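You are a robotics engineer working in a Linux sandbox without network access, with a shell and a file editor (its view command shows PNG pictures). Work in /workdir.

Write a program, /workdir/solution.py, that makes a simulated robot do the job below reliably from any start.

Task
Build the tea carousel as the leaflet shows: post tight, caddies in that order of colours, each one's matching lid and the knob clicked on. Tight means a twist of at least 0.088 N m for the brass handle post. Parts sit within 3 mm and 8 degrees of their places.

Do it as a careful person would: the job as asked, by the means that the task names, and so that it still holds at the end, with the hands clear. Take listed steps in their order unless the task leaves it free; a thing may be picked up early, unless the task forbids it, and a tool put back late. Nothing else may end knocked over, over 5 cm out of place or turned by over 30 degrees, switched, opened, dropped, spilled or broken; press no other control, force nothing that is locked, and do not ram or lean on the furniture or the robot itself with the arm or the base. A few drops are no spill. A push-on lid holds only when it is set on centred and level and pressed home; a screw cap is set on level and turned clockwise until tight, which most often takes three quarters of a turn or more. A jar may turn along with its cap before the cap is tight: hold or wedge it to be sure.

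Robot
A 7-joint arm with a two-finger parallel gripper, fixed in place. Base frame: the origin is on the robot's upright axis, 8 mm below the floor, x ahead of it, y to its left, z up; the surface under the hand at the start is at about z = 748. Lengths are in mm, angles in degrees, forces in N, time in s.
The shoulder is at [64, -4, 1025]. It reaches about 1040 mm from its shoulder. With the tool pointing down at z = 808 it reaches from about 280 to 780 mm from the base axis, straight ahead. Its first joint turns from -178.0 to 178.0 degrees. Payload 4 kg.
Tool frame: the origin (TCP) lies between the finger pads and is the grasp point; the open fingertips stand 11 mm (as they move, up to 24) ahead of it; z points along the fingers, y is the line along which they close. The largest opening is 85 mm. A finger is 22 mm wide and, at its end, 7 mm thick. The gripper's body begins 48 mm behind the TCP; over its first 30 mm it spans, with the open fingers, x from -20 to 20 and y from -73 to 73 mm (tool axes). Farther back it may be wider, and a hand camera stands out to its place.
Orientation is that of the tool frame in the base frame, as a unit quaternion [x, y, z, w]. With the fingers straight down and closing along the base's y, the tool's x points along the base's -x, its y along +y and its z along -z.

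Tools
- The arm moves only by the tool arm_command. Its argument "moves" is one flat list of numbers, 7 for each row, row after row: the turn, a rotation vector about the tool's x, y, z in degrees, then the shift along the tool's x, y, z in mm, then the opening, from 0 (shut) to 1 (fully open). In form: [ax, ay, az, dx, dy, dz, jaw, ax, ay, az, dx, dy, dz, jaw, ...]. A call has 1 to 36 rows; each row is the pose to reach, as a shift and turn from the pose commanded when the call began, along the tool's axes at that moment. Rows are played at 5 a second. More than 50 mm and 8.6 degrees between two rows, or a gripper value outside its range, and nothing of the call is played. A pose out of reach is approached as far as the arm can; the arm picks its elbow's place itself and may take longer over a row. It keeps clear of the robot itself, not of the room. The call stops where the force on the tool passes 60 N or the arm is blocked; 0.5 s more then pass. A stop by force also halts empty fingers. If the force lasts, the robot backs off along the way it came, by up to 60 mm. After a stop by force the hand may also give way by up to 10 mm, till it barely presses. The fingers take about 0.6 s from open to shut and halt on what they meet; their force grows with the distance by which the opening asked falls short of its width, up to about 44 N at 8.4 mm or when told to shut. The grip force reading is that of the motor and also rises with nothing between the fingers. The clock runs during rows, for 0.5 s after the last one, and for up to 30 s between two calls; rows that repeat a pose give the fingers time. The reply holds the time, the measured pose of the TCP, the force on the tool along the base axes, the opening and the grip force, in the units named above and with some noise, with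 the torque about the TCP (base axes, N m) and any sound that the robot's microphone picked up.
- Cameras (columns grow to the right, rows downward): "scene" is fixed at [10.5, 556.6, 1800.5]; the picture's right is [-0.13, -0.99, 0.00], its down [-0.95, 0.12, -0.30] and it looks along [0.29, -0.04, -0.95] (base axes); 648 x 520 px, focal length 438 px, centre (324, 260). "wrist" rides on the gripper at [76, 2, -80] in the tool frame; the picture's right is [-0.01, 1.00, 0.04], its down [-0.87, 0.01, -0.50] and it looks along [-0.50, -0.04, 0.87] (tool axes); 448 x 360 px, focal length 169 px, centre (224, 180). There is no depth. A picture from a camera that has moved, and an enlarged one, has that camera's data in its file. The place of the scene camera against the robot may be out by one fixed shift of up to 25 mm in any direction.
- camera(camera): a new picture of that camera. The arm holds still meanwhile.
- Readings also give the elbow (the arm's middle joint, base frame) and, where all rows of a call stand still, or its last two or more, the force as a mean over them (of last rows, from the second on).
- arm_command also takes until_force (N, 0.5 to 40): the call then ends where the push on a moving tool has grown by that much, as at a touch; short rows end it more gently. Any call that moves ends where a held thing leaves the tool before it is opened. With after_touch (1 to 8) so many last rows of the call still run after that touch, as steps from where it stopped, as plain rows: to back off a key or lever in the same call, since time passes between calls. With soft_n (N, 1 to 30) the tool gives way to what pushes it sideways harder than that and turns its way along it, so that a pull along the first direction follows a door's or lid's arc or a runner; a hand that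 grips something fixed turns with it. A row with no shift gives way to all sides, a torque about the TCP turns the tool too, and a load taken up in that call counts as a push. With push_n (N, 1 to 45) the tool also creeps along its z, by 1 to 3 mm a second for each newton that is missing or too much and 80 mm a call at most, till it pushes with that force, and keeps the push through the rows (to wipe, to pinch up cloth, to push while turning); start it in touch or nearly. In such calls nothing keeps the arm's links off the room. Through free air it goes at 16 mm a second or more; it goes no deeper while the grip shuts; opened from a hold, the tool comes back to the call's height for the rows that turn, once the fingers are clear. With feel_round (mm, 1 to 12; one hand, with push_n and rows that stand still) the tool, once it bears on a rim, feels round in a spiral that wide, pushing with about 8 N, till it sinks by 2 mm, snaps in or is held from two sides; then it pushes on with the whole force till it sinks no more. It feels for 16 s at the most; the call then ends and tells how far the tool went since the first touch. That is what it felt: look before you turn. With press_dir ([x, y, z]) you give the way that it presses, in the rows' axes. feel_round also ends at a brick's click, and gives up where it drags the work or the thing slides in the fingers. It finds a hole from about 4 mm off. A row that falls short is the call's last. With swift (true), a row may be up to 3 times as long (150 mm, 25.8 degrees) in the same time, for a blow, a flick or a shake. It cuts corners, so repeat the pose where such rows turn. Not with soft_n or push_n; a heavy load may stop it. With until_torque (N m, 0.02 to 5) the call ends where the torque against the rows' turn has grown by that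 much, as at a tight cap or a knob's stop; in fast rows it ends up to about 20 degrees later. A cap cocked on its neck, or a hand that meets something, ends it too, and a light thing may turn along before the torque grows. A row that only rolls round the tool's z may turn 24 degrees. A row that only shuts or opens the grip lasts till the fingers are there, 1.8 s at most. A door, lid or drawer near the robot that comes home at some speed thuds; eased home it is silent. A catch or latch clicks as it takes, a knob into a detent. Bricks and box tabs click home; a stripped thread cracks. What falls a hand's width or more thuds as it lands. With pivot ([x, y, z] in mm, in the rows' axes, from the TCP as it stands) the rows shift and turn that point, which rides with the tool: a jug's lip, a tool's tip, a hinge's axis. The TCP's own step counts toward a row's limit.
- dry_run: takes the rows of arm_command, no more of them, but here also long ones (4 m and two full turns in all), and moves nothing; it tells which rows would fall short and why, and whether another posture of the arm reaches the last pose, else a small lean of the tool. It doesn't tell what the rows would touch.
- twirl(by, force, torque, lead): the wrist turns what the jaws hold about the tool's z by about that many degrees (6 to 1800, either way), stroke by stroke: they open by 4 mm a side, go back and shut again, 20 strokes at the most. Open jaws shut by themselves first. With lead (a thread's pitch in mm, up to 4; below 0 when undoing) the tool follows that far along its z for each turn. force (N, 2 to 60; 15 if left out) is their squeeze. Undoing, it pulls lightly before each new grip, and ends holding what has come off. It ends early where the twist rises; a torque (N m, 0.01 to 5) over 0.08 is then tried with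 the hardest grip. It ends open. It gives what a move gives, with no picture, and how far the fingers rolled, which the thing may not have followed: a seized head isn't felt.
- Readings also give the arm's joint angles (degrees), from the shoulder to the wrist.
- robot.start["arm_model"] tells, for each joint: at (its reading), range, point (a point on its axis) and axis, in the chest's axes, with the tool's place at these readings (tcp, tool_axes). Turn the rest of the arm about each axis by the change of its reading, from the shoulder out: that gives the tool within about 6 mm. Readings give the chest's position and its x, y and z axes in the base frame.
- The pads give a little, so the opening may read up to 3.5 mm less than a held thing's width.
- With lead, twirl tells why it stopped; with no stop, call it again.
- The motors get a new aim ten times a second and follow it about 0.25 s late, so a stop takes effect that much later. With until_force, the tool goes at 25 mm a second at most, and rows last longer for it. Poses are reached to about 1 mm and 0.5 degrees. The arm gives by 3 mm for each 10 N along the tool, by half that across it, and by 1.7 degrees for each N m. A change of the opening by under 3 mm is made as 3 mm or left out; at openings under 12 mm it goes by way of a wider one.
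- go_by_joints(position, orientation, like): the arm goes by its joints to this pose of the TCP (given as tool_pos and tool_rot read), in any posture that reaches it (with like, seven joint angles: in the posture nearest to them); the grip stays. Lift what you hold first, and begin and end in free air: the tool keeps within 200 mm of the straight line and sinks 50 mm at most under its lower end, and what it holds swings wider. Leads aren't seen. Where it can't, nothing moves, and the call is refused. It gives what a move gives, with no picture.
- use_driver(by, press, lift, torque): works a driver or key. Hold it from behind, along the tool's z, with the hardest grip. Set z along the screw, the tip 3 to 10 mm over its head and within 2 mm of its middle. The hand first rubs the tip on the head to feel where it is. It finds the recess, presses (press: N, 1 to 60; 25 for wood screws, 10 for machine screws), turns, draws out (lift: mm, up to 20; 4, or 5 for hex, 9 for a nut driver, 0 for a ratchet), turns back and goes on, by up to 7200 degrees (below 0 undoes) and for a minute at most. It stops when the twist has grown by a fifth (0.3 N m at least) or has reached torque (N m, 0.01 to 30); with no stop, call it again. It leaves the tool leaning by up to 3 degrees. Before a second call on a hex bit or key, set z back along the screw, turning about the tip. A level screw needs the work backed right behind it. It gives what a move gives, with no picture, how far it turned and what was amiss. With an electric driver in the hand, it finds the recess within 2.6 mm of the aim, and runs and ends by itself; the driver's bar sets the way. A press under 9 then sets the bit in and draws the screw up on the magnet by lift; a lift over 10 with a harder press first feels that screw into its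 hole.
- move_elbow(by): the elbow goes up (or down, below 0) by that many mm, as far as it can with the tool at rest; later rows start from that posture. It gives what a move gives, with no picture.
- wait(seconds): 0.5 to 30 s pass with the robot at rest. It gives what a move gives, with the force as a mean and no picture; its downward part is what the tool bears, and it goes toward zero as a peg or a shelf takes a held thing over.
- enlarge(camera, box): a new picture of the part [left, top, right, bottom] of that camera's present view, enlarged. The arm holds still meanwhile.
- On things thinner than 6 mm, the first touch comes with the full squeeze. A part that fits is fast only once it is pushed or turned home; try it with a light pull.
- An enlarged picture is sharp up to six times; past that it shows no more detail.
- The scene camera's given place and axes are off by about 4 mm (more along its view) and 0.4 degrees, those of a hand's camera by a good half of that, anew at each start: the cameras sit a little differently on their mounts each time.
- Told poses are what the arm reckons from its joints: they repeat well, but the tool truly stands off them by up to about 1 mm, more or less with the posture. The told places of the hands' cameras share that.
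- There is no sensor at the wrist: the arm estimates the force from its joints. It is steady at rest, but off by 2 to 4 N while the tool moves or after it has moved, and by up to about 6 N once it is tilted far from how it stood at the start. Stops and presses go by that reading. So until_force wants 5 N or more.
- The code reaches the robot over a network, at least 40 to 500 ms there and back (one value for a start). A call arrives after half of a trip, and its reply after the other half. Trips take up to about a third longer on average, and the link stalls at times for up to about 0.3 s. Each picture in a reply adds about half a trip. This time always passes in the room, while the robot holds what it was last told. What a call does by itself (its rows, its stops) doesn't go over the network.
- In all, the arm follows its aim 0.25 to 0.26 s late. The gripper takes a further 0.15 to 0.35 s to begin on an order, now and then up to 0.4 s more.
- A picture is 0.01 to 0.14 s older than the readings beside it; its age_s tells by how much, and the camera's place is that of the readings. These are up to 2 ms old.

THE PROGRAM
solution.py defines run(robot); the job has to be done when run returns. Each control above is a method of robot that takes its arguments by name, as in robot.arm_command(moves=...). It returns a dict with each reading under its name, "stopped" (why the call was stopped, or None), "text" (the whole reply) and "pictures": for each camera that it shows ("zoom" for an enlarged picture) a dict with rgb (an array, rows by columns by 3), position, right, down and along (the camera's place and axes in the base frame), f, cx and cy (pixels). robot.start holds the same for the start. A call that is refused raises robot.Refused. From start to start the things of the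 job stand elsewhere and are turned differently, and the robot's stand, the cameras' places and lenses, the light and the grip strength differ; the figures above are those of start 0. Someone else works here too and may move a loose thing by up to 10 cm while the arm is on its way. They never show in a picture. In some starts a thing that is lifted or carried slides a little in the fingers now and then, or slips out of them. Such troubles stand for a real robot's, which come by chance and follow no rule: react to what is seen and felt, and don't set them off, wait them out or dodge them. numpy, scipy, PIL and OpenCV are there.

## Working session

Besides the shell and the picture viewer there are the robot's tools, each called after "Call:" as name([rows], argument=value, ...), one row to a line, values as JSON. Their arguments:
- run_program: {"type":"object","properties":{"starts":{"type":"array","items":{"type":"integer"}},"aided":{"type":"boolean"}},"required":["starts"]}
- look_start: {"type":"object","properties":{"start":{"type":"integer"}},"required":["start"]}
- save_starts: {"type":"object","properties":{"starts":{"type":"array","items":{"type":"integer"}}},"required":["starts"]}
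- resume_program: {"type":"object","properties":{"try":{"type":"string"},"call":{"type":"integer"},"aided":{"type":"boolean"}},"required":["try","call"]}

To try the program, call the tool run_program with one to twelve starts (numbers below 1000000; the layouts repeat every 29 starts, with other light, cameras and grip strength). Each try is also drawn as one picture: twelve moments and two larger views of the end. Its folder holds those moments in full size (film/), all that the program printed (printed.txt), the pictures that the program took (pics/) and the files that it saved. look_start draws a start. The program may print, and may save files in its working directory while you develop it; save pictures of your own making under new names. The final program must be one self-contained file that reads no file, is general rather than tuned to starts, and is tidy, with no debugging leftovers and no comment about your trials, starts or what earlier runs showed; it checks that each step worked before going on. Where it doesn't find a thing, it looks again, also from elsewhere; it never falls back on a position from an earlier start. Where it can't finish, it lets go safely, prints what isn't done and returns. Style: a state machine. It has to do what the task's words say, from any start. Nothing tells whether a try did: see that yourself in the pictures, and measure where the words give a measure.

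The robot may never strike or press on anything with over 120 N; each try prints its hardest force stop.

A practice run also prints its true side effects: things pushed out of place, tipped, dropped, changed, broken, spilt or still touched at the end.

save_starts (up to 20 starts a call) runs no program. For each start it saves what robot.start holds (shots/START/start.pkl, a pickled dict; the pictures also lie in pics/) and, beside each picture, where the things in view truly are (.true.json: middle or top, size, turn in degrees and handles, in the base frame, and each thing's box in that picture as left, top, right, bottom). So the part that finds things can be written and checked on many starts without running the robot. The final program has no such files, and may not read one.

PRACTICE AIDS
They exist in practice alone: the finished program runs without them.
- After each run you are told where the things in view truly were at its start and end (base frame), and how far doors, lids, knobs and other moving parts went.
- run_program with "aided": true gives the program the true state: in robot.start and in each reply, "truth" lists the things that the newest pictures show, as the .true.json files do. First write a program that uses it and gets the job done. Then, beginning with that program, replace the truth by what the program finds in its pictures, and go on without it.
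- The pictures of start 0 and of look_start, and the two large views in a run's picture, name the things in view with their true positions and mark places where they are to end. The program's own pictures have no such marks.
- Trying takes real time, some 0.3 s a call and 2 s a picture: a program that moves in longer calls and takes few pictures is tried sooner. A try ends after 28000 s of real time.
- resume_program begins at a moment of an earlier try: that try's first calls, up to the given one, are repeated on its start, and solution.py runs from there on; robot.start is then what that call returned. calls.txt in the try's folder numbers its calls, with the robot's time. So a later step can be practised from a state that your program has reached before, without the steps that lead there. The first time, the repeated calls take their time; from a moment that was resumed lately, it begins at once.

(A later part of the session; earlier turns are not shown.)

Call:
run_program(starts=[58,59,60,61,62,63,65,66,69,70,71,73], aided=true)

```text
start 58: the program ran to its end; ended at 1921 s after 724 calls; force stops 0; side effects: none; picture: runs/026_start58/film.png
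truly, at the start (base frame, mm): marble carousel foot middle [368.0, 583.0, 797.0], turned -176.0 degrees; steel bearing middle [20.0, 633.0, 761.0], turned 129.0 degrees; wooden turntable middle [153.0, 723.0, 778.0], turned 165.0 degrees; red tea caddy middle [671.0, 335.0, 776.0], turned -25.0 degrees; yellow tea caddy middle [258.0, 384.0, 785.0], turned 28.0 degrees; green tea caddy middle [482.0, 267.0, 785.0], turned 81.0 degrees; blue tea caddy middle [536.0, 324.0, 785.0], turned -169.0 degrees; white tea caddy middle [445.0, 149.0, 776.0], turned -165.0 degrees; black tea caddy middle [494.0, 522.0, 785.0], turned 54.0 degrees; brass handle post middle [72.0, 581.0, 768.0], turned 57.0 degrees; wooden knob middle [146.0, 520.0, 771.0], turned 82.0 degrees; red caddy lid middle [404.0, 326.0, 764.0], turned -16.0 degrees; yellow caddy lid middle [175.0, 433.0, 764.0], turned 35.0 degrees; green caddy lid middle [284.0, 307.0, 764.0], turned 60.0 degrees; blue caddy lid middle [417.0, 465.0, 764.0], turned 115.0 degrees; white caddy lid middle [327.0, 300.0, 764.0], turned 21.0 degrees
truly, at the end (base frame, mm): wooden turntable middle [368.0, 585.0, 804.0], turned 44.0 degrees; yellow tea caddy middle [411.0, 626.0, 819.0], turned 112.0 degrees; green tea caddy middle [355.0, 643.0, 819.0], turned 124.0 degrees; blue tea caddy middle [312.0, 602.0, 819.0], turned -69.0 degrees; white tea caddy middle [326.0, 545.0, 819.0], turned 123.0 degrees; black tea caddy middle [382.0, 529.0, 819.0], turned 170.0 degrees; brass handle post middle [369.0, 585.0, 863.0], turned 101.0 degrees; wooden knob middle [369.0, 585.0, 906.0], turned -174.0 degrees; red caddy lid middle [424.0, 569.0, 845.0], turned -122.0 degrees; yellow caddy lid middle [411.0, 626.0,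 845.0], turned -116.0 degrees; green caddy lid middle [355.0, 643.0, 845.0], turned -1.0 degrees; blue caddy lid middle [313.0, 602.0, 847.0], turned 160.0 degrees; white caddy lid middle [326.0, 545.0, 845.0], turned -8.0 degrees; black caddy lid middle [382.0, 529.0, 845.0], turned 47.0 degrees; tea carousel board middle [288.0, 522.0, 752.0], turned -46.0 degrees; tea carousel leaflet middle [492.0, 782.0, 881.0], turned -53.0 degrees
Colours, clockwise from above: green, yellow, red, black, white, blue
The post took a twist of 0.30 N m.
Setback in LIFT (white caddy): stopped in row 6: the held thing left the tool; the commanded pose is now the measured one
Setback in LIFT (white caddy): stopped in row 5: the held thing left the tool; the commanded pose is now the measured one
The carousel is built.

start 59: the program ran to its end; ended at 1553 s after 689 calls; force stops 0; side effects: none; picture: runs/026_start59/film.png
truly, at the start (base frame, mm): marble carousel foot middle [558.0, 206.0, 803.0], turned -87.0 degrees; steel bearing middle [432.0, 581.0, 753.0], turned 100.0 degrees; wooden turntable middle [623.0, 419.0, 780.0], turned -55.0 degrees; red tea caddy middle [675.0, -31.0, 789.0], turned -8.0 degrees; yellow tea caddy middle [625.0, -189.0, 780.0], turned -97.0 degrees; green tea caddy middle [672.0, 200.0, 789.0], turned 96.0 degrees; blue tea caddy middle [394.0, -58.0, 789.0], turned -80.0 degrees; white tea caddy middle [714.0, -96.0, 785.0], turned 84.0 degrees; black tea caddy middle [671.0, 76.0, 789.0], turned -119.0 degrees; brass handle post middle [389.0, 453.0, 767.0], turned 86.0 degrees; wooden knob middle [416.0, 280.0, 774.0], turned 87.0 degrees; red caddy lid middle [424.0, -206.0, 757.0], turned -88.0 degrees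; yellow caddy lid middle [512.0, 71.0, 765.0], turned -170.0 degrees; green caddy lid middle [412.0, -131.0, 765.0], turned 72.0 degrees; blue caddy lid middle [416.0, 155.0, 765.0], turned -61.0 degrees; white caddy lid middle [426.0, 62.0, 765.0], turned 148.0 degrees
truly, at the end (base frame, mm): wooden turntable middle [558.0, 208.0, 810.0], turned -157.0 degrees; red tea caddy middle [551.0, 142.0, 827.0], turned 122.0 degrees; yellow tea caddy middle [610.0, 167.0, 827.0], turned 92.0 degrees; green tea caddy middle [618.0, 233.0, 827.0], turned 134.0 degrees; blue tea caddy middle [567.0, 273.0, 827.0], turned -72.0 degrees; white tea caddy middle [507.0, 247.0, 827.0], turned 1.0 degrees; black tea caddy middle [499.0, 183.0, 827.0], turned 157.0 degrees; brass handle post middle [559.0, 208.0, 876.0], turned -104.0 degrees; wooden knob middle [559.0, 208.0, 925.0], turned 44.0 degrees; red caddy lid middle [551.0, 142.0, 856.0], turned -140.0 degrees; yellow caddy lid middle [610.0, 167.0, 856.0], turned -120.0 degrees; green caddy lid middle [618.0, 233.0, 856.0], turned -10.0 degrees; blue caddy lid middle [567.0, 273.0, 856.0], turned 54.0 degrees; white caddy lid middle [507.0, 247.0, 856.0], turned -37.0 degrees; black caddy lid middle [499.0, 183.0, 856.0], turned 99.0 degrees; tea carousel board middle [547.0, 190.0, 753.0], turned -91.0 degrees
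Colours, clockwise from above: green, yellow, red, black, white, blue
The post took a twist of 0.41 N m.
The carousel is built.

start 60: the program ran to its end; ended at 1574 s after 704 calls; force stops 0; side effects: none; picture: runs/026_start60/film.png
truly, at the start (base frame, mm): marble carousel foot middle [299.0, 637.0, 782.0], turned -89.0 degrees; steel bearing middle [-17.0, 707.0, 745.0], turned -137.0 degrees; wooden turntable middle [162.0, 757.0, 762.0], turned 124.0 degrees; blue tea caddy middle [504.0, 465.0, 769.0], turned -20.0 degrees; yellow tea caddy middle [385.0, 471.0, 769.0], turned 25.0 degrees; green tea caddy middle [468.0, 213.0, 761.0], turned 104.0 degrees; red tea caddy middle [603.0, 361.0, 761.0], turned 62.0 degrees; white tea caddy middle [256.0, 403.0, 769.0], turned -178.0 degrees; black tea caddy middle [103.0, 610.0, 769.0], turned -167.0 degrees; brass handle post middle [88.0, 546.0, 751.0], turned 79.0 degrees; wooden knob middle [-4.0, 651.0, 756.0], turned -75.0 degrees; blue caddy lid middle [291.0, 460.0, 749.0], turned 157.0 degrees; yellow caddy lid middle [297.0, 336.0, 749.0], turned 146.0 degrees; green caddy lid middle [359.0, 260.0, 749.0], turned 165.0 degrees; red caddy lid middle [416.0, 330.0, 749.0], turned -147.0 degrees; white caddy lid middle [329.0, 419.0, 749.0], turned -17.0 degrees
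truly, at the end (base frame, mm): wooden turntable middle [298.0, 640.0, 788.0], turned 52.0 degrees; yellow tea caddy middle [335.0, 685.0, 803.0], turned 132.0 degrees; green tea caddy middle [277.0, 694.0, 803.0], turned 134.0 degrees; red tea caddy middle [240.0, 647.0, 803.0], turned 169.0 degrees; white tea caddy middle [262.0, 594.0, 803.0], turned 124.0 degrees; black tea caddy middle [320.0, 585.0, 803.0], turned 150.0 degrees; brass handle post middle [298.0, 640.0, 848.0], turned 24.0 degrees; wooden knob middle [298.0, 640.0, 891.0], turned -140.0 degrees; blue caddy lid middle [356.0, 630.0, 830.0], turned -14.0 degrees; yellow caddy lid middle [335.0, 685.0, 830.0], turned 93.0 degrees; green caddy lid middle [277.0, 694.0, 830.0], turned -23.0 degrees; red caddy lid middle [240.0, 647.0, 830.0], turned 87.0 degrees; white caddy lid middle [262.0, 594.0, 830.0], turned 125.0 degrees; black caddy lid middle [320.0, 585.0, 830.0], turned 4.0 degrees; tea carousel board middle [250.0, 585.0, 737.0], turned -50.0 degrees; tea carousel leaflet middle [515.0, 785.0, 865.0], turned -62.0 degrees
Colours, clockwise from above: green, yellow, blue, black, white, red
Setback in PICK (turntable): the turntable is not where it was expected
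The post took a twist of 0.53 N m.
The carousel is built.

start 61: the program ran to its end; ended at 1581 s after 691 calls; force stops 0; side effects: none; picture: runs/026_start61/film.png
truly, at the start (base frame, mm): marble carousel foot middle [265.0, 613.0, 781.0], turned -44.0 degrees; steel bearing middle [-38.0, 764.0, 744.0], turned -101.0 degrees; wooden turntable middle [153.0, 792.0, 761.0], turned -61.0 degrees; red tea caddy middle [556.0, 461.0, 769.0], turned -148.0 degrees; yellow tea caddy middle [354.0, 413.0, 769.0], turned -157.0 degrees; green tea caddy middle [460.0, 658.0, 764.0], turned -89.0 degrees; blue tea caddy middle [504.0, 507.0, 769.0], turned 161.0 degrees; white tea caddy middle [394.0, 207.0, 760.0], turned 119.0 degrees; black tea caddy middle [439.0, 461.0, 769.0], turned -50.0 degrees; brass handle post middle [94.0, 600.0, 751.0], turned 158.0 degrees; wooden knob middle [388.0, 544.0, 755.0], turned 84.0 degrees; red caddy lid middle [292.0, 475.0, 747.0], turned -143.0 degrees; yellow caddy lid middle [147.0, 517.0, 747.0], turned -31.0 degrees; green caddy lid middle [537.0, 315.0, 739.0], turned 69.0 degrees; blue caddy lid middle [364.0, 258.0, 747.0], turned -165.0 degrees; white caddy lid middle [439.0, 261.0, 739.0], turned -39.0 degrees
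truly, at the end (base frame, mm): wooden turntable middle [261.0, 616.0, 788.0], turned -23.0 degrees; red tea caddy middle [316.0, 592.0, 803.0], turned 21.0 degrees; yellow tea caddy middle [309.0, 652.0, 803.0], turned -137.0 degrees; green tea caddy middle [254.0, 676.0, 803.0], turned -49.0 degrees; blue tea caddy middle [205.0, 640.0, 803.0], turned -15.0 degrees; white tea caddy middle [213.0, 580.0, 803.0], turned 168.0 degrees; black tea caddy middle [268.0, 556.0, 803.0], turned 12.0 degrees; brass handle post middle [260.0, 616.0, 848.0], turned 115.0 degrees; wooden knob middle [260.0, 616.0, 892.0], turned -101.0 degrees; red caddy lid middle [316.0, 592.0, 830.0], turned -74.0 degrees; yellow caddy lid middle [309.0, 652.0, 830.0], turned 157.0 degrees; green caddy lid middle [254.0, 676.0, 830.0], turned -118.0 degrees; blue caddy lid middle [205.0, 640.0, 830.0], turned 52.0 degrees; white caddy lid middle [213.0, 580.0, 830.0], turned -165.0 degrees; black caddy lid middle [268.0, 556.0, 830.0], turned 42.0 degrees; tea carousel board middle [261.0, 602.0, 736.0], turned -50.0 degrees
Colours, clockwise from above: green, yellow, red, black, white, blue
The post took a twist of 0.29 N m.
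The carousel is built.

start 62: the program ran to its end; ended at 1707 s after 711 calls; force stops 0; side effects: none; picture: runs/026_start62/film.png
truly, at the start (base frame, mm): marble carousel foot middle [610.0, 368.0, 794.0], turned -12.0 degrees; steel bearing middle [355.0, 673.0, 753.0], turned -122.0 degrees; wooden turntable middle [553.0, 563.0, 772.0], turned 163.0 degrees; green tea caddy middle [528.0, 243.0, 780.0], turned -46.0 degrees; yellow tea caddy middle [670.0, 54.0, 780.0], turned -126.0 degrees; red tea caddy middle [602.0, 179.0, 780.0], turned -103.0 degrees; blue tea caddy middle [541.0, 128.0, 780.0], turned 98.0 degrees; white tea caddy middle [404.0, 266.0, 780.0], turned 28.0 degrees; black tea caddy middle [619.0, 248.0, 780.0], turned -132.0 degrees; brass handle post middle [336.0, 471.0, 757.0], turned -173.0 degrees; wooden knob middle [394.0, 475.0, 765.0], turned -17.0 degrees; green caddy lid middle [376.0, 330.0, 757.0], turned 68.0 degrees; yellow caddy lid middle [420.0, 33.0, 757.0], turned -117.0 degrees; blue caddy lid middle [391.0, -50.0, 748.0], turned -84.0 degrees; white caddy lid middle [547.0, -45.0, 748.0], turned -48.0 degrees; black caddy lid middle [480.0, 195.0, 757.0], turned -118.0 degrees
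truly, at the end (base frame, mm): wooden turntable middle [612.0, 369.0, 801.0], turned 135.0 degrees; green tea caddy middle [657.0, 324.0, 817.0], turned -38.0 degrees; yellow tea caddy middle [674.0, 386.0, 817.0], turned 95.0 degrees; red tea caddy middle [629.0, 431.0, 817.0], turned 85.0 degrees; blue tea caddy middle [566.0, 414.0, 817.0], turned 171.0 degrees; white tea caddy middle [550.0, 352.0, 817.0], turned -112.0 degrees; black tea caddy middle [596.0, 307.0, 817.0], turned 74.0 degrees; brass handle post middle [611.0, 370.0, 866.0], turned -53.0 degrees; wooden knob middle [611.0, 370.0, 913.0], turned -5.0 degrees; green caddy lid middle [657.0, 324.0, 846.0], turned 26.0 degrees; yellow caddy lid middle [674.0, 386.0, 846.0], turned 110.0 degrees; red caddy lid middle [629.0, 431.0, 846.0], turned -17.0 degrees; blue caddy lid middle [566.0, 414.0, 846.0], turned 159.0 degrees; white caddy lid middle [550.0, 352.0, 846.0], turned -150.0 degrees; black caddy lid middle [596.0, 307.0, 846.0], turned 34.0 degrees; tea carousel board middle [509.0, 351.0, 745.0], turned -88.0 degrees
Colours, clockwise from above: red, yellow, green, black, white, blue
The post took a twist of 0.28 N m.
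The carousel is built.

start 63: the program ran to its end; ended at 1525 s after 635 calls; force stops 0; side effects: none; picture: runs/026_start63/film.png
truly, at the start (base frame, mm): marble carousel foot middle [348.0, 578.0, 790.0], turned -180.0 degrees; steel bearing middle [-18.0, 654.0, 754.0], turned -159.0 degrees; wooden turntable middle [151.0, 712.0, 770.0], turned 136.0 degrees; green tea caddy middle [597.0, 297.0, 769.0], turned -100.0 degrees; yellow tea caddy middle [598.0, 429.0, 778.0], turned 59.0 degrees; red tea caddy middle [514.0, 484.0, 778.0], turned 114.0 degrees; blue tea caddy middle [415.0, 340.0, 778.0], turned 101.0 degrees; white tea caddy middle [435.0, 490.0, 778.0], turned 0.0 degrees; black tea caddy middle [652.0, 368.0, 769.0], turned -44.0 degrees; brass handle post middle [88.0, 561.0, 761.0], turned -2.0 degrees; wooden knob middle [107.0, 469.0, 764.0], turned -54.0 degrees; green caddy lid middle [411.0, 213.0, 757.0], turned -119.0 degrees; yellow caddy lid middle [312.0, 285.0, 757.0], turned 177.0 degrees; red caddy lid middle [378.0, 406.0, 757.0], turned 146.0 degrees; blue caddy lid middle [218.0, 391.0, 757.0], turned 91.0 degrees; white caddy lid middle [524.0, 211.0, 748.0], turned -11.0 degrees
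truly, at the end (base frame, mm): wooden turntable middle [353.0, 580.0, 796.0], turned 97.0 degrees; green tea caddy middle [406.0, 557.0, 811.0], turned -91.0 degrees; yellow tea caddy middle [400.0, 615.0, 811.0], turned -45.0 degrees; red tea caddy middle [347.0, 638.0, 811.0], turned 44.0 degrees; blue tea caddy middle [300.0, 604.0, 811.0], turned 105.0 degrees; white tea caddy middle [307.0, 546.0, 811.0], turned -132.0 degrees; black tea caddy middle [359.0, 523.0, 811.0], turned -84.0 degrees; brass handle post middle [353.0, 580.0, 855.0], turned -53.0 degrees; wooden knob middle [353.0, 580.0, 898.0], turned -88.0 degrees; green caddy lid middle [406.0, 557.0, 837.0], turned 68.0 degrees; yellow caddy lid middle [400.0, 615.0, 837.0], turned -132.0 degrees; red caddy lid middle [347.0, 638.0, 837.0], turned -162.0 degrees; blue caddy lid middle [300.0, 604.0, 837.0], turned -97.0 degrees; white caddy lid middle [307.0, 546.0, 837.0], turned 43.0 degrees; black caddy lid middle [359.0, 523.0, 837.0], turned -57.0 degrees; tea carousel board middle [264.0, 519.0, 745.0], turned -42.0 degrees
Colours, clockwise from above: red, yellow, green, black, white, blue
The post took a twist of 0.37 N m.
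The carousel is built.

start 65: the program ran to its end; ended at 1517 s after 738 calls; force stops 0; side effects: none; picture: runs/026_start65/film.png
truly, at the start (base frame, mm): marble carousel foot middle [213.0, 552.0, 792.0], turned -27.0 degrees; steel bearing middle [-116.0, 649.0, 751.0], turned 111.0 degrees; wooden turntable middle [74.0, 686.0, 771.0], turned 9.0 degrees; red tea caddy middle [386.0, 622.0, 772.0], turned -86.0 degrees; yellow tea caddy middle [297.0, 444.0, 779.0], turned 142.0 degrees; green tea caddy middle [282.0, 628.0, 779.0], turned -131.0 degrees; blue tea caddy middle [484.0, 281.0, 770.0], turned -24.0 degrees; white tea caddy middle [562.0, 334.0, 770.0], turned -127.0 degrees; black tea caddy middle [434.0, 491.0, 779.0], turned 57.0 degrees; brass handle post middle [156.0, 451.0, 761.0], turned 75.0 degrees; wooden knob middle [39.0, 543.0, 765.0], turned 31.0 degrees; red caddy lid middle [228.0, 324.0, 757.0], turned -180.0 degrees; yellow caddy lid middle [248.0, 409.0, 757.0], turned 103.0 degrees; green caddy lid middle [419.0, 178.0, 748.0], turned -142.0 degrees; blue caddy lid middle [361.0, 411.0, 757.0], turned -55.0 degrees; white caddy lid middle [544.0, 438.0, 756.0], turned 50.0 degrees
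truly, at the end (base frame, mm): wooden turntable middle [212.0, 557.0, 798.0], turned 15.0 degrees; red tea caddy middle [169.0, 600.0, 814.0], turned -37.0 degrees; yellow tea caddy middle [152.0, 541.0, 814.0], turned -8.0 degrees; green tea caddy middle [195.0, 498.0, 814.0], turned -143.0 degrees; blue tea caddy middle [255.0, 515.0, 814.0], turned -159.0 degrees; white tea caddy middle [270.0, 573.0, 814.0], turned -53.0 degrees; black tea caddy middle [228.0, 616.0, 814.0], turned -50.0 degrees; brass handle post middle [212.0, 557.0, 861.0], turned 149.0 degrees; wooden knob middle [212.0, 557.0, 905.0], turned 63.0 degrees; red caddy lid middle [169.0, 600.0, 842.0], turned -48.0 degrees; yellow caddy lid middle [152.0, 541.0, 842.0], turned -32.0 degrees; green caddy lid middle [195.0, 498.0, 842.0], turned -5.0 degrees; blue caddy lid middle [255.0, 515.0, 842.0], turned -89.0 degrees; white caddy lid middle [270.0, 573.0, 842.0], turned 154.0 degrees; black caddy lid middle [228.0, 616.0, 842.0], turned -130.0 degrees; tea carousel board middle [212.0, 519.0, 745.0], turned -41.0 degrees
Colours, clockwise from above: green, yellow, red, black, white, blue
Setback in LIFT (post): stopped in row 6: the held thing left the tool; the commanded pose is now the measured one
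The post took a twist of 0.73 N m.
The carousel is built.

start 66: the program ran to its end; ended at 1656 s after 706 calls; force stops 0; side effects: none; picture: runs/026_start66/film.png
truly, at the start (base frame, mm): marble carousel foot middle [404.0, 528.0, 792.0], turned -67.0 degrees; steel bearing middle [124.0, 699.0, 753.0], turned 127.0 degrees; wooden turntable middle [282.0, 732.0, 771.0], turned -65.0 degrees; green tea caddy middle [524.0, 566.0, 779.0], turned 177.0 degrees; yellow tea caddy middle [460.0, 434.0, 779.0], turned -17.0 degrees; red tea caddy middle [680.0, 463.0, 770.0], turned -165.0 degrees; blue tea caddy middle [538.0, 120.0, 770.0], turned 169.0 degrees; white tea caddy middle [753.0, 309.0, 770.0], turned -42.0 degrees; black tea caddy middle [579.0, 353.0, 779.0], turned 98.0 degrees; brass handle post middle [340.0, 451.0, 761.0], turned -47.0 degrees; wooden knob middle [169.0, 626.0, 764.0], turned 50.0 degrees; green caddy lid middle [396.0, 281.0, 757.0], turned -166.0 degrees; yellow caddy lid middle [572.0, 468.0, 757.0], turned 176.0 degrees; red caddy lid middle [467.0, 172.0, 757.0], turned -166.0 degrees; blue caddy lid middle [339.0, 354.0, 757.0], turned -149.0 degrees; white caddy lid middle [644.0, 256.0, 755.0], turned -43.0 degrees
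truly, at the end (base frame, mm): wooden turntable middle [407.0, 530.0, 799.0], turned -164.0 degrees; green tea caddy middle [452.0, 486.0, 815.0], turned -114.0 degrees; red tea caddy middle [423.0, 591.0, 815.0], turned 1.0 degrees; blue tea caddy middle [362.0, 574.0, 815.0], turned -62.0 degrees; white tea caddy middle [347.0, 514.0, 815.0], turned -59.0 degrees; black tea caddy middle [391.0, 470.0, 815.0], turned -71.0 degrees; brass handle post middle [407.0, 531.0, 863.0], turned 60.0 degrees; wooden knob middle [407.0, 531.0, 909.0], turned 112.0 degrees; green caddy lid middle [452.0, 486.0, 844.0], turned 47.0 degrees; yellow caddy lid middle [468.0, 547.0, 844.0], turned 161.0 degrees; red caddy lid middle [423.0, 591.0, 844.0], turned 134.0 degrees; blue caddy lid middle [362.0, 574.0, 844.0], turned 6.0 degrees; white caddy lid middle [347.0, 514.0, 844.0], turned -25.0 degrees; black caddy lid middle [391.0, 470.0, 844.0], turned 39.0 degrees; tea carousel board middle [395.0, 514.0, 744.0], turned -52.0 degrees; tea carousel leaflet middle [578.0, 790.0, 873.0], turned -56.0 degrees
Colours, clockwise from above: red, yellow, green, black, white, blue
The post took a twist of 0.62 N m.
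The carousel is built.

start 69: the program ran to its end; ended at 1286 s after 565 calls; force stops 0; side effects: none; picture: runs/026_start69/film.png
truly, at the start (base frame, mm): marble carousel foot middle [401.0, 514.0, 781.0], turned -58.0 degrees; steel bearing middle [66.0, 692.0, 744.0], turned -67.0 degrees; wooden turntable middle [267.0, 727.0, 761.0], turned -134.0 degrees; red tea caddy middle [497.0, 633.0, 764.0], turned 124.0 degrees; yellow tea caddy middle [577.0, 442.0, 769.0], turned 23.0 degrees; green tea caddy middle [481.0, 425.0, 769.0], turned 133.0 degrees; blue tea caddy middle [703.0, 268.0, 760.0], turned 47.0 degrees; white tea caddy middle [595.0, 350.0, 769.0], turned -8.0 degrees; black tea caddy middle [263.0, 432.0, 769.0], turned -72.0 degrees; brass handle post middle [181.0, 616.0, 751.0], turned 139.0 degrees; wooden knob middle [121.0, 561.0, 746.0], turned -18.0 degrees; red caddy lid middle [597.0, 237.0, 748.0], turned 176.0 degrees; yellow caddy lid middle [476.0, 179.0, 748.0], turned 166.0 degrees; green caddy lid middle [543.0, 290.0, 748.0], turned -25.0 degrees; blue caddy lid middle [354.0, 273.0, 744.0], turned 77.0 degrees; white caddy lid middle [227.0, 505.0, 748.0], turned -5.0 degrees
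truly, at the end (base frame, mm): wooden turntable middle [397.0, 513.0, 788.0], turned -176.0 degrees; red tea caddy middle [456.0, 516.0, 803.0], turned 128.0 degrees; yellow tea caddy middle [424.0, 566.0, 803.0], turned 11.0 degrees; green tea caddy middle [364.0, 563.0, 803.0], turned -76.0 degrees; blue tea caddy middle [338.0, 510.0, 803.0], turned 80.0 degrees; white tea caddy middle [370.0, 461.0, 803.0], turned 176.0 degrees; black tea caddy middle [429.0, 464.0, 803.0], turned 112.0 degrees; brass handle post middle [396.0, 514.0, 848.0], turned -171.0 degrees; wooden knob middle [396.0, 514.0, 891.0], turned -13.0 degrees; red caddy lid middle [597.0, 237.0, 748.0], turned 176.0 degrees; yellow caddy lid middle [476.0, 179.0, 748.0], turned 166.0 degrees; green caddy lid middle [364.0, 563.0, 830.0], turned 115.0 degrees; blue caddy lid middle [353.0, 273.0, 744.0], turned 78.0 degrees; white caddy lid middle [227.0, 505.0, 748.0], turned -5.0 degrees; black caddy lid middle [311.0, 380.0, 748.0], turned -122.0 degrees
Colours, clockwise from above: green, yellow, red, black, white, blue
The post took a twist of 0.20 N m.
Not done: yellow lid, red lid, black lid, white lid, blue lid

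start 70: the program ran to its end; ended at 1543 s after 768 calls; force stops 0; side effects: none; picture: runs/026_start70/film.png
truly, at the start (base frame, mm): marble carousel foot middle [291.0, 530.0, 787.0], turned -63.0 degrees; steel bearing middle [-1.0, 624.0, 747.0], turned -69.0 degrees; wooden turntable middle [191.0, 692.0, 765.0], turned 43.0 degrees; green tea caddy middle [509.0, 168.0, 765.0], turned 60.0 degrees; yellow tea caddy middle [555.0, 418.0, 773.0], turned 118.0 degrees; red tea caddy middle [490.0, 481.0, 773.0], turned -62.0 degrees; blue tea caddy middle [601.0, 336.0, 773.0], turned -94.0 degrees; white tea caddy middle [158.0, 503.0, 773.0], turned -64.0 degrees; black tea caddy middle [215.0, 350.0, 769.0], turned 110.0 degrees; brass handle post middle [206.0, 447.0, 754.0], turned 165.0 degrees; wooden knob middle [76.0, 539.0, 758.0], turned -31.0 degrees; green caddy lid middle [404.0, 311.0, 750.0], turned -121.0 degrees; yellow caddy lid middle [395.0, 199.0, 750.0], turned -161.0 degrees; red caddy lid middle [375.0, 388.0, 750.0], turned -33.0 degrees; blue caddy lid middle [310.0, 293.0, 750.0], turned -104.0 degrees; white caddy lid middle [505.0, 298.0, 750.0], turned 76.0 degrees
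truly, at the end (base frame, mm): wooden turntable middle [266.0, 540.0, 794.0], turned 133.0 degrees; green tea caddy middle [222.0, 587.0, 810.0], turned 88.0 degrees; yellow tea caddy middle [203.0, 526.0, 810.0], turned -170.0 degrees; red tea caddy middle [247.0, 480.0, 810.0], turned -123.0 degrees; blue tea caddy middle [309.0, 494.0, 810.0], turned 100.0 degrees; white tea caddy middle [327.0, 555.0, 810.0], turned -105.0 degrees; black tea caddy middle [284.0, 601.0, 810.0], turned 95.0 degrees; brass handle post middle [266.0, 540.0, 859.0], turned 53.0 degrees; wooden knob middle [266.0, 540.0, 905.0], turned 112.0 degrees; green caddy lid middle [222.0, 587.0, 839.0], turned -34.0 degrees; yellow caddy lid middle [203.0, 526.0, 839.0], turned -9.0 degrees; red caddy lid middle [247.0, 480.0, 839.0], turned 145.0 degrees; blue caddy lid middle [309.0, 494.0, 839.0], turned -92.0 degrees; white caddy lid middle [327.0, 555.0, 839.0], turned -142.0 degrees; black caddy lid middle [284.0, 601.0, 839.0], turned -57.0 degrees; tea carousel board middle [294.0, 515.0, 738.0], turned -46.0 degrees
Colours, clockwise from above: red, yellow, green, black, white, blue
Setback in LIFT (bearing): stopped in row 6: the held thing left the tool; the commanded pose is now the measured one
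Setback in MOUNT (bearing): stopped in row 7: the held thing left the tool; the commanded pose is now the measured one
Setback in MOUNT (post): the post does not go on
The post took a twist of 0.54 N m.
Setback in MOUNT (white lid): stopped in row 12: the held thing left the tool; the commanded pose is now the measured one
The carousel is built.

start 71: the program ran to its end; ended at 1735 s after 723 calls; force stops 0; side effects: none; picture: runs/026_start71/film.png
truly, at the start (base frame, mm): marble carousel foot middle [616.0, 275.0, 784.0], turned -67.0 degrees; steel bearing middle [406.0, 565.0, 747.0], turned -54.0 degrees; wooden turntable middle [575.0, 474.0, 764.0], turned -92.0 degrees; green tea caddy middle [686.0, -119.0, 763.0], turned -108.0 degrees; yellow tea caddy middle [514.0, -127.0, 763.0], turned 55.0 degrees; red tea caddy middle [683.0, 80.0, 772.0], turned -160.0 degrees; blue tea caddy middle [725.0, -4.0, 763.0], turned -4.0 degrees; white tea caddy middle [577.0, 127.0, 772.0], turned -79.0 degrees; black tea caddy middle [438.0, 247.0, 772.0], turned 103.0 degrees; brass handle post middle [402.0, 476.0, 755.0], turned 72.0 degrees; wooden knob middle [388.0, 382.0, 758.0], turned 144.0 degrees; green caddy lid middle [495.0, -28.0, 751.0], turned 101.0 degrees; yellow caddy lid middle [420.0, -121.0, 743.0], turned -111.0 degrees; red caddy lid middle [402.0, 70.0, 751.0], turned 58.0 degrees; blue caddy lid middle [486.0, 116.0, 751.0], turned -40.0 degrees; white caddy lid middle [585.0, 70.0, 751.0], turned 32.0 degrees
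truly, at the end (base frame, mm): wooden turntable middle [620.0, 278.0, 790.0], turned -20.0 degrees; green tea caddy middle [630.0, 220.0, 805.0], turned 93.0 degrees; yellow tea caddy middle [674.0, 257.0, 805.0], turned -29.0 degrees; red tea caddy middle [664.0, 314.0, 805.0], turned 174.0 degrees; blue tea caddy middle [609.0, 335.0, 805.0], turned 4.0 degrees; white tea caddy middle [566.0, 297.0, 805.0], turned -58.0 degrees; black tea caddy middle [576.0, 240.0, 805.0], turned -147.0 degrees; brass handle post middle [620.0, 278.0, 849.0], turned -92.0 degrees; wooden knob middle [620.0, 278.0, 892.0], turned 116.0 degrees; green caddy lid middle [630.0, 220.0, 831.0], turned 39.0 degrees; yellow caddy lid middle [674.0, 257.0, 831.0], turned 156.0 degrees; red caddy lid middle [664.0, 314.0, 831.0], turned 160.0 degrees; blue caddy lid middle [609.0, 335.0, 831.0], turned 123.0 degrees; white caddy lid middle [566.0, 297.0, 831.0], turned -150.0 degrees; black caddy lid middle [576.0, 240.0, 831.0], turned 80.0 degrees; tea carousel board middle [541.0, 262.0, 739.0], turned -89.0 degrees
Colours, clockwise from above: red, yellow, green, black, white, blue
Setback in LIFT (post): the post slid in the fingers
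The post took a twist of 0.29 N m.
The carousel is built.

start 73: the program ran to its end; ended at 2806 s after 1167 calls; force stops 0; side effects: none; picture: runs/026_start73/film.png
truly, at the start (base frame, mm): marble carousel foot middle [287.0, 666.0, 796.0], turned -51.0 degrees; steel bearing middle [23.0, 714.0, 754.0], turned -82.0 degrees; wooden turntable middle [151.0, 806.0, 774.0], turned -8.0 degrees; blue tea caddy middle [396.0, 454.0, 782.0], turned -139.0 degrees; yellow tea caddy middle [535.0, 336.0, 774.0], turned -137.0 degrees; red tea caddy middle [375.0, 583.0, 782.0], turned -94.0 degrees; green tea caddy middle [491.0, 263.0, 774.0], turned 77.0 degrees; white tea caddy middle [475.0, 619.0, 782.0], turned 72.0 degrees; black tea caddy middle [100.0, 532.0, 778.0], turned 19.0 degrees; brass handle post middle [187.0, 534.0, 763.0], turned 52.0 degrees; wooden knob middle [-19.0, 668.0, 767.0], turned -29.0 degrees; blue caddy lid middle [462.0, 385.0, 758.0], turned -6.0 degrees; yellow caddy lid middle [399.0, 319.0, 758.0], turned -59.0 degrees; red caddy lid middle [522.0, 506.0, 758.0], turned -21.0 degrees; green caddy lid middle [260.0, 486.0, 758.0], turned 50.0 degrees; white caddy lid middle [630.0, 420.0, 750.0], turned 135.0 degrees
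truly, at the end (base frame, mm): wooden turntable middle [279.0, 645.0, 804.0], turned -7.0 degrees; blue tea caddy middle [345.0, 638.0, 821.0], turned -151.0 degrees; yellow tea caddy middle [320.0, 699.0, 821.0], turned 145.0 degrees; red tea caddy middle [253.0, 707.0, 821.0], turned 73.0 degrees; green tea caddy middle [212.0, 654.0, 821.0], turned 113.0 degrees; white tea caddy middle [239.0, 593.0, 821.0], turned 11.0 degrees; black tea caddy middle [304.0, 583.0, 821.0], turned -138.0 degrees; brass handle post middle [279.0, 645.0, 872.0], turned 83.0 degrees; wooden knob middle [279.0, 645.0, 921.0], turned -141.0 degrees; blue caddy lid middle [345.0, 638.0, 851.0], turned -81.0 degrees; yellow caddy lid middle [320.0, 699.0, 851.0], turned 24.0 degrees; red caddy lid middle [253.0, 707.0, 851.0], turned 166.0 degrees; green caddy lid middle [253.0, 641.0, 814.0], turned 100.0 degrees; white caddy lid middle [239.0, 593.0, 851.0], turned -172.0 degrees; black caddy lid middle [304.0, 583.0, 851.0], turned -91.0 degrees
Colours, clockwise from above: red, yellow, blue, black, white, green
Setback in LIFT (turntable): stopped in row 4: the arm was blocked; the commanded pose is now the measured one
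Setback in LIFT (turntable): stopped in row 4: the arm was blocked; the commanded pose is now the measured one
Setback in LIFT (turntable): the arm fell short of its aim
Setback in LIFT (turntable): stopped in row 4: the arm was blocked; the commanded pose is now the measured one
The post took a twist of 0.37 N m.
Setback in MOUNT (yellow caddy): stopped in row 6: the held thing left the tool; the commanded pose is now the measured one
Setback in CHECK (green lid): the green lid does not sit in its place
Setback in RECOVER (green caddy): the green caddy has left its ring
Not done: green lid
```

```bash
cd /workdir; tmp/say 026_start69 | tail -40; echo; tmp/say 026_start58 'STATE|SETB' | tail -30
```

```text
plan 1.1 (((0.0),0),0,55)
plan 4.1 (((0.0),0),0,55)
refit 463 blue caddy [702.7,265.4,729.6] t0.4 q0.71 e329 d [1.7,-3.0,0.6] |[-0.1,-2.5,-1.9] t0
CHOOSE blue caddy n 463 t 1069.0 real 1505
PICK blue caddy n 463 t 1069.0 real 1505
plan 4.3 (((7.5),0),7,55)
plan 1.2 (((0.0),0),0,55)
plan 4.1 (((0.0),0),0,55)
refit 465 blue caddy [703.9,266.4,729.7] t0.4 q0.71 e332 d [1.2,1.0,0.1] |[1.0,-1.5,-1.8] t0
LIFT blue caddy n 468 t 1088.4 real 1523
refit 470 blue caddy [704.4,266.8,754.5] t0.6 q0.65 e242 d [0.7,0.2,-0.2] |[1.5,-2.0,-2.1] t0
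MOUNT blue caddy n 470 t 1090.5 real 1526
refit 472 blue caddy [360.7,558.0,806.7] t0.5 q0.64 e231 d [-0.3,0.4,0.3] |[1.9,-1.2,-0.8] t1
refit 472 turntable [398.3,511.4,765.8] t0.1 q0.45 e269 d [0.1,-0.6,-0.3] |[1.3,-1.6,-1.3] t0
CHECK blue caddy n 480 t 1112.3 real 1551
follow 482 turntable [398.3,511.7,766.3] t0.0 q0.51 e557 d [0.1,-0.2,0.1] spin -0.1 |[1.3,-1.3,-0.9] t0
refit 483 blue caddy [360.7,557.8,774.2] t0.3 q0.70 e301 d [-0.5,0.4,0.3] |[1.8,-1.1,-0.4] t0
CHOOSE blue caddy n 483 t 1116.2 real 1556
TURN green lid n 483 t 1116.2 real 1556
follow 491 turntable [395.9,512.1,765.6] t0.0 q0.49 e516 d [-2.4,0.3,-0.7] spin -4.0 |[-0.1,-1.9,-1.6] t0
CHOOSE green lid n 491 t 1147.6 real 1609
PICK green lid n 491 t 1147.6 real 1609
plan 3.8 (((0.0),1),1,57)
refit 493 green lid [541.9,288.9,739.0] t0.3 q0.63 e139 d [0.1,0.6,0.4] |[-1.0,-1.1,-1.7] t0
LIFT green lid n 496 t 1162.3 real 1623
refit 498 green lid [541.4,289.0,763.4] t0.2 q0.64 e111 d [-0.5,-0.9,-0.3] |[-1.7,-1.0,-1.3] t0
MOUNT green lid n 498 t 1164.3 real 1627
refit 500 green lid [361.6,559.6,849.5] t0.4 q0.55 e84 d [-0.3,0.3,0.6] |[1.7,-1.4,-1.1] t0
refit 500 green caddy [364.1,560.7,773.5] t0.3 q0.61 e179 d [2.0,0.5,0.4] |[1.2,-1.2,-1.0] t0
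CHECK green lid n 508 t 1186.4 real 1657
follow 510 turntable [397.0,511.9,765.5] t0.0 q0.49 e542 d [1.1,-0.2,-0.1] spin -0.1 |[1.0,-2.1,-1.7] t0
refit 511 green lid [364.1,561.0,822.4] t0.2 q0.53 e103 d [0.8,0.9,1.9] |[1.1,-1.0,-1.2] t0
PRESS green lid n 511 t 1189.5 real 1663
follow 524 turntable [397.5,511.4,765.5] t0.0 q0.49 e545 d [0.5,-0.5,0.0] spin -1.5 |[0.5,-1.6,-1.6] t0
CHOOSE green lid n 524 t 1214.6 real 1706
SEARCH yellow lid n 524 t 1214.6 real 1706
CHOOSE yellow lid n 561 t 1279.3 real 1750
RETIRE yellow lid n 561 t 1279.3 real 1750
REPORT yellow lid n 565 t 1286.2 real 1753
END real 1753

CHECK red lid n 592 t 1569.3 real 2094
PRESS red lid n 595 t 1574.1 real 2100
CHOOSE red lid n 603 t 1593.9 real 2124
TURN black lid n 603 t 1593.9 real 2124
CHOOSE black lid n 610 t 1622.7 real 2172
PICK black lid n 610 t 1622.7 real 2172
LIFT black lid n 615 t 1644.0 real 2191
MOUNT black lid n 617 t 1646.3 real 2197
CHECK black lid n 626 t 1669.0 real 2226
PRESS black lid n 629 t 1673.7 real 2232
CHOOSE black lid n 640 t 1698.5 real 2269
TURN white lid n 640 t 1698.5 real 2269
CHOOSE white lid n 648 t 1729.3 real 2315
PICK white lid n 648 t 1729.3 real 2315
LIFT white lid n 652 t 1747.5 real 2329
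MOUNT white lid n 654 t 1749.7 real 2335
CHECK white lid n 663 t 1772.3 real 2366
PRESS white lid n 666 t 1776.1 real 2372
CHOOSE white lid n 676 t 1801.8 real 2416
TURN blue lid n 676 t 1801.8 real 2416
CHOOSE blue lid n 684 t 1833.8 real 2478
PICK blue lid n 684 t 1833.8 real 2478
LIFT blue lid n 689 t 1853.0 real 2496
MOUNT blue lid n 691 t 1855.4 real 2502
CHECK blue lid n 700 t 1876.5 real 2536
PRESS blue lid n 703 t 1880.2 real 2541
CHOOSE blue lid n 711 t 1900.3 real 2568
REVIEW None n 711 t 1900.3 real 2568
RETIRE carousel n 720 t 1904.7 real 2580
REPORT carousel n 724 t 1920.7 real 2584
```

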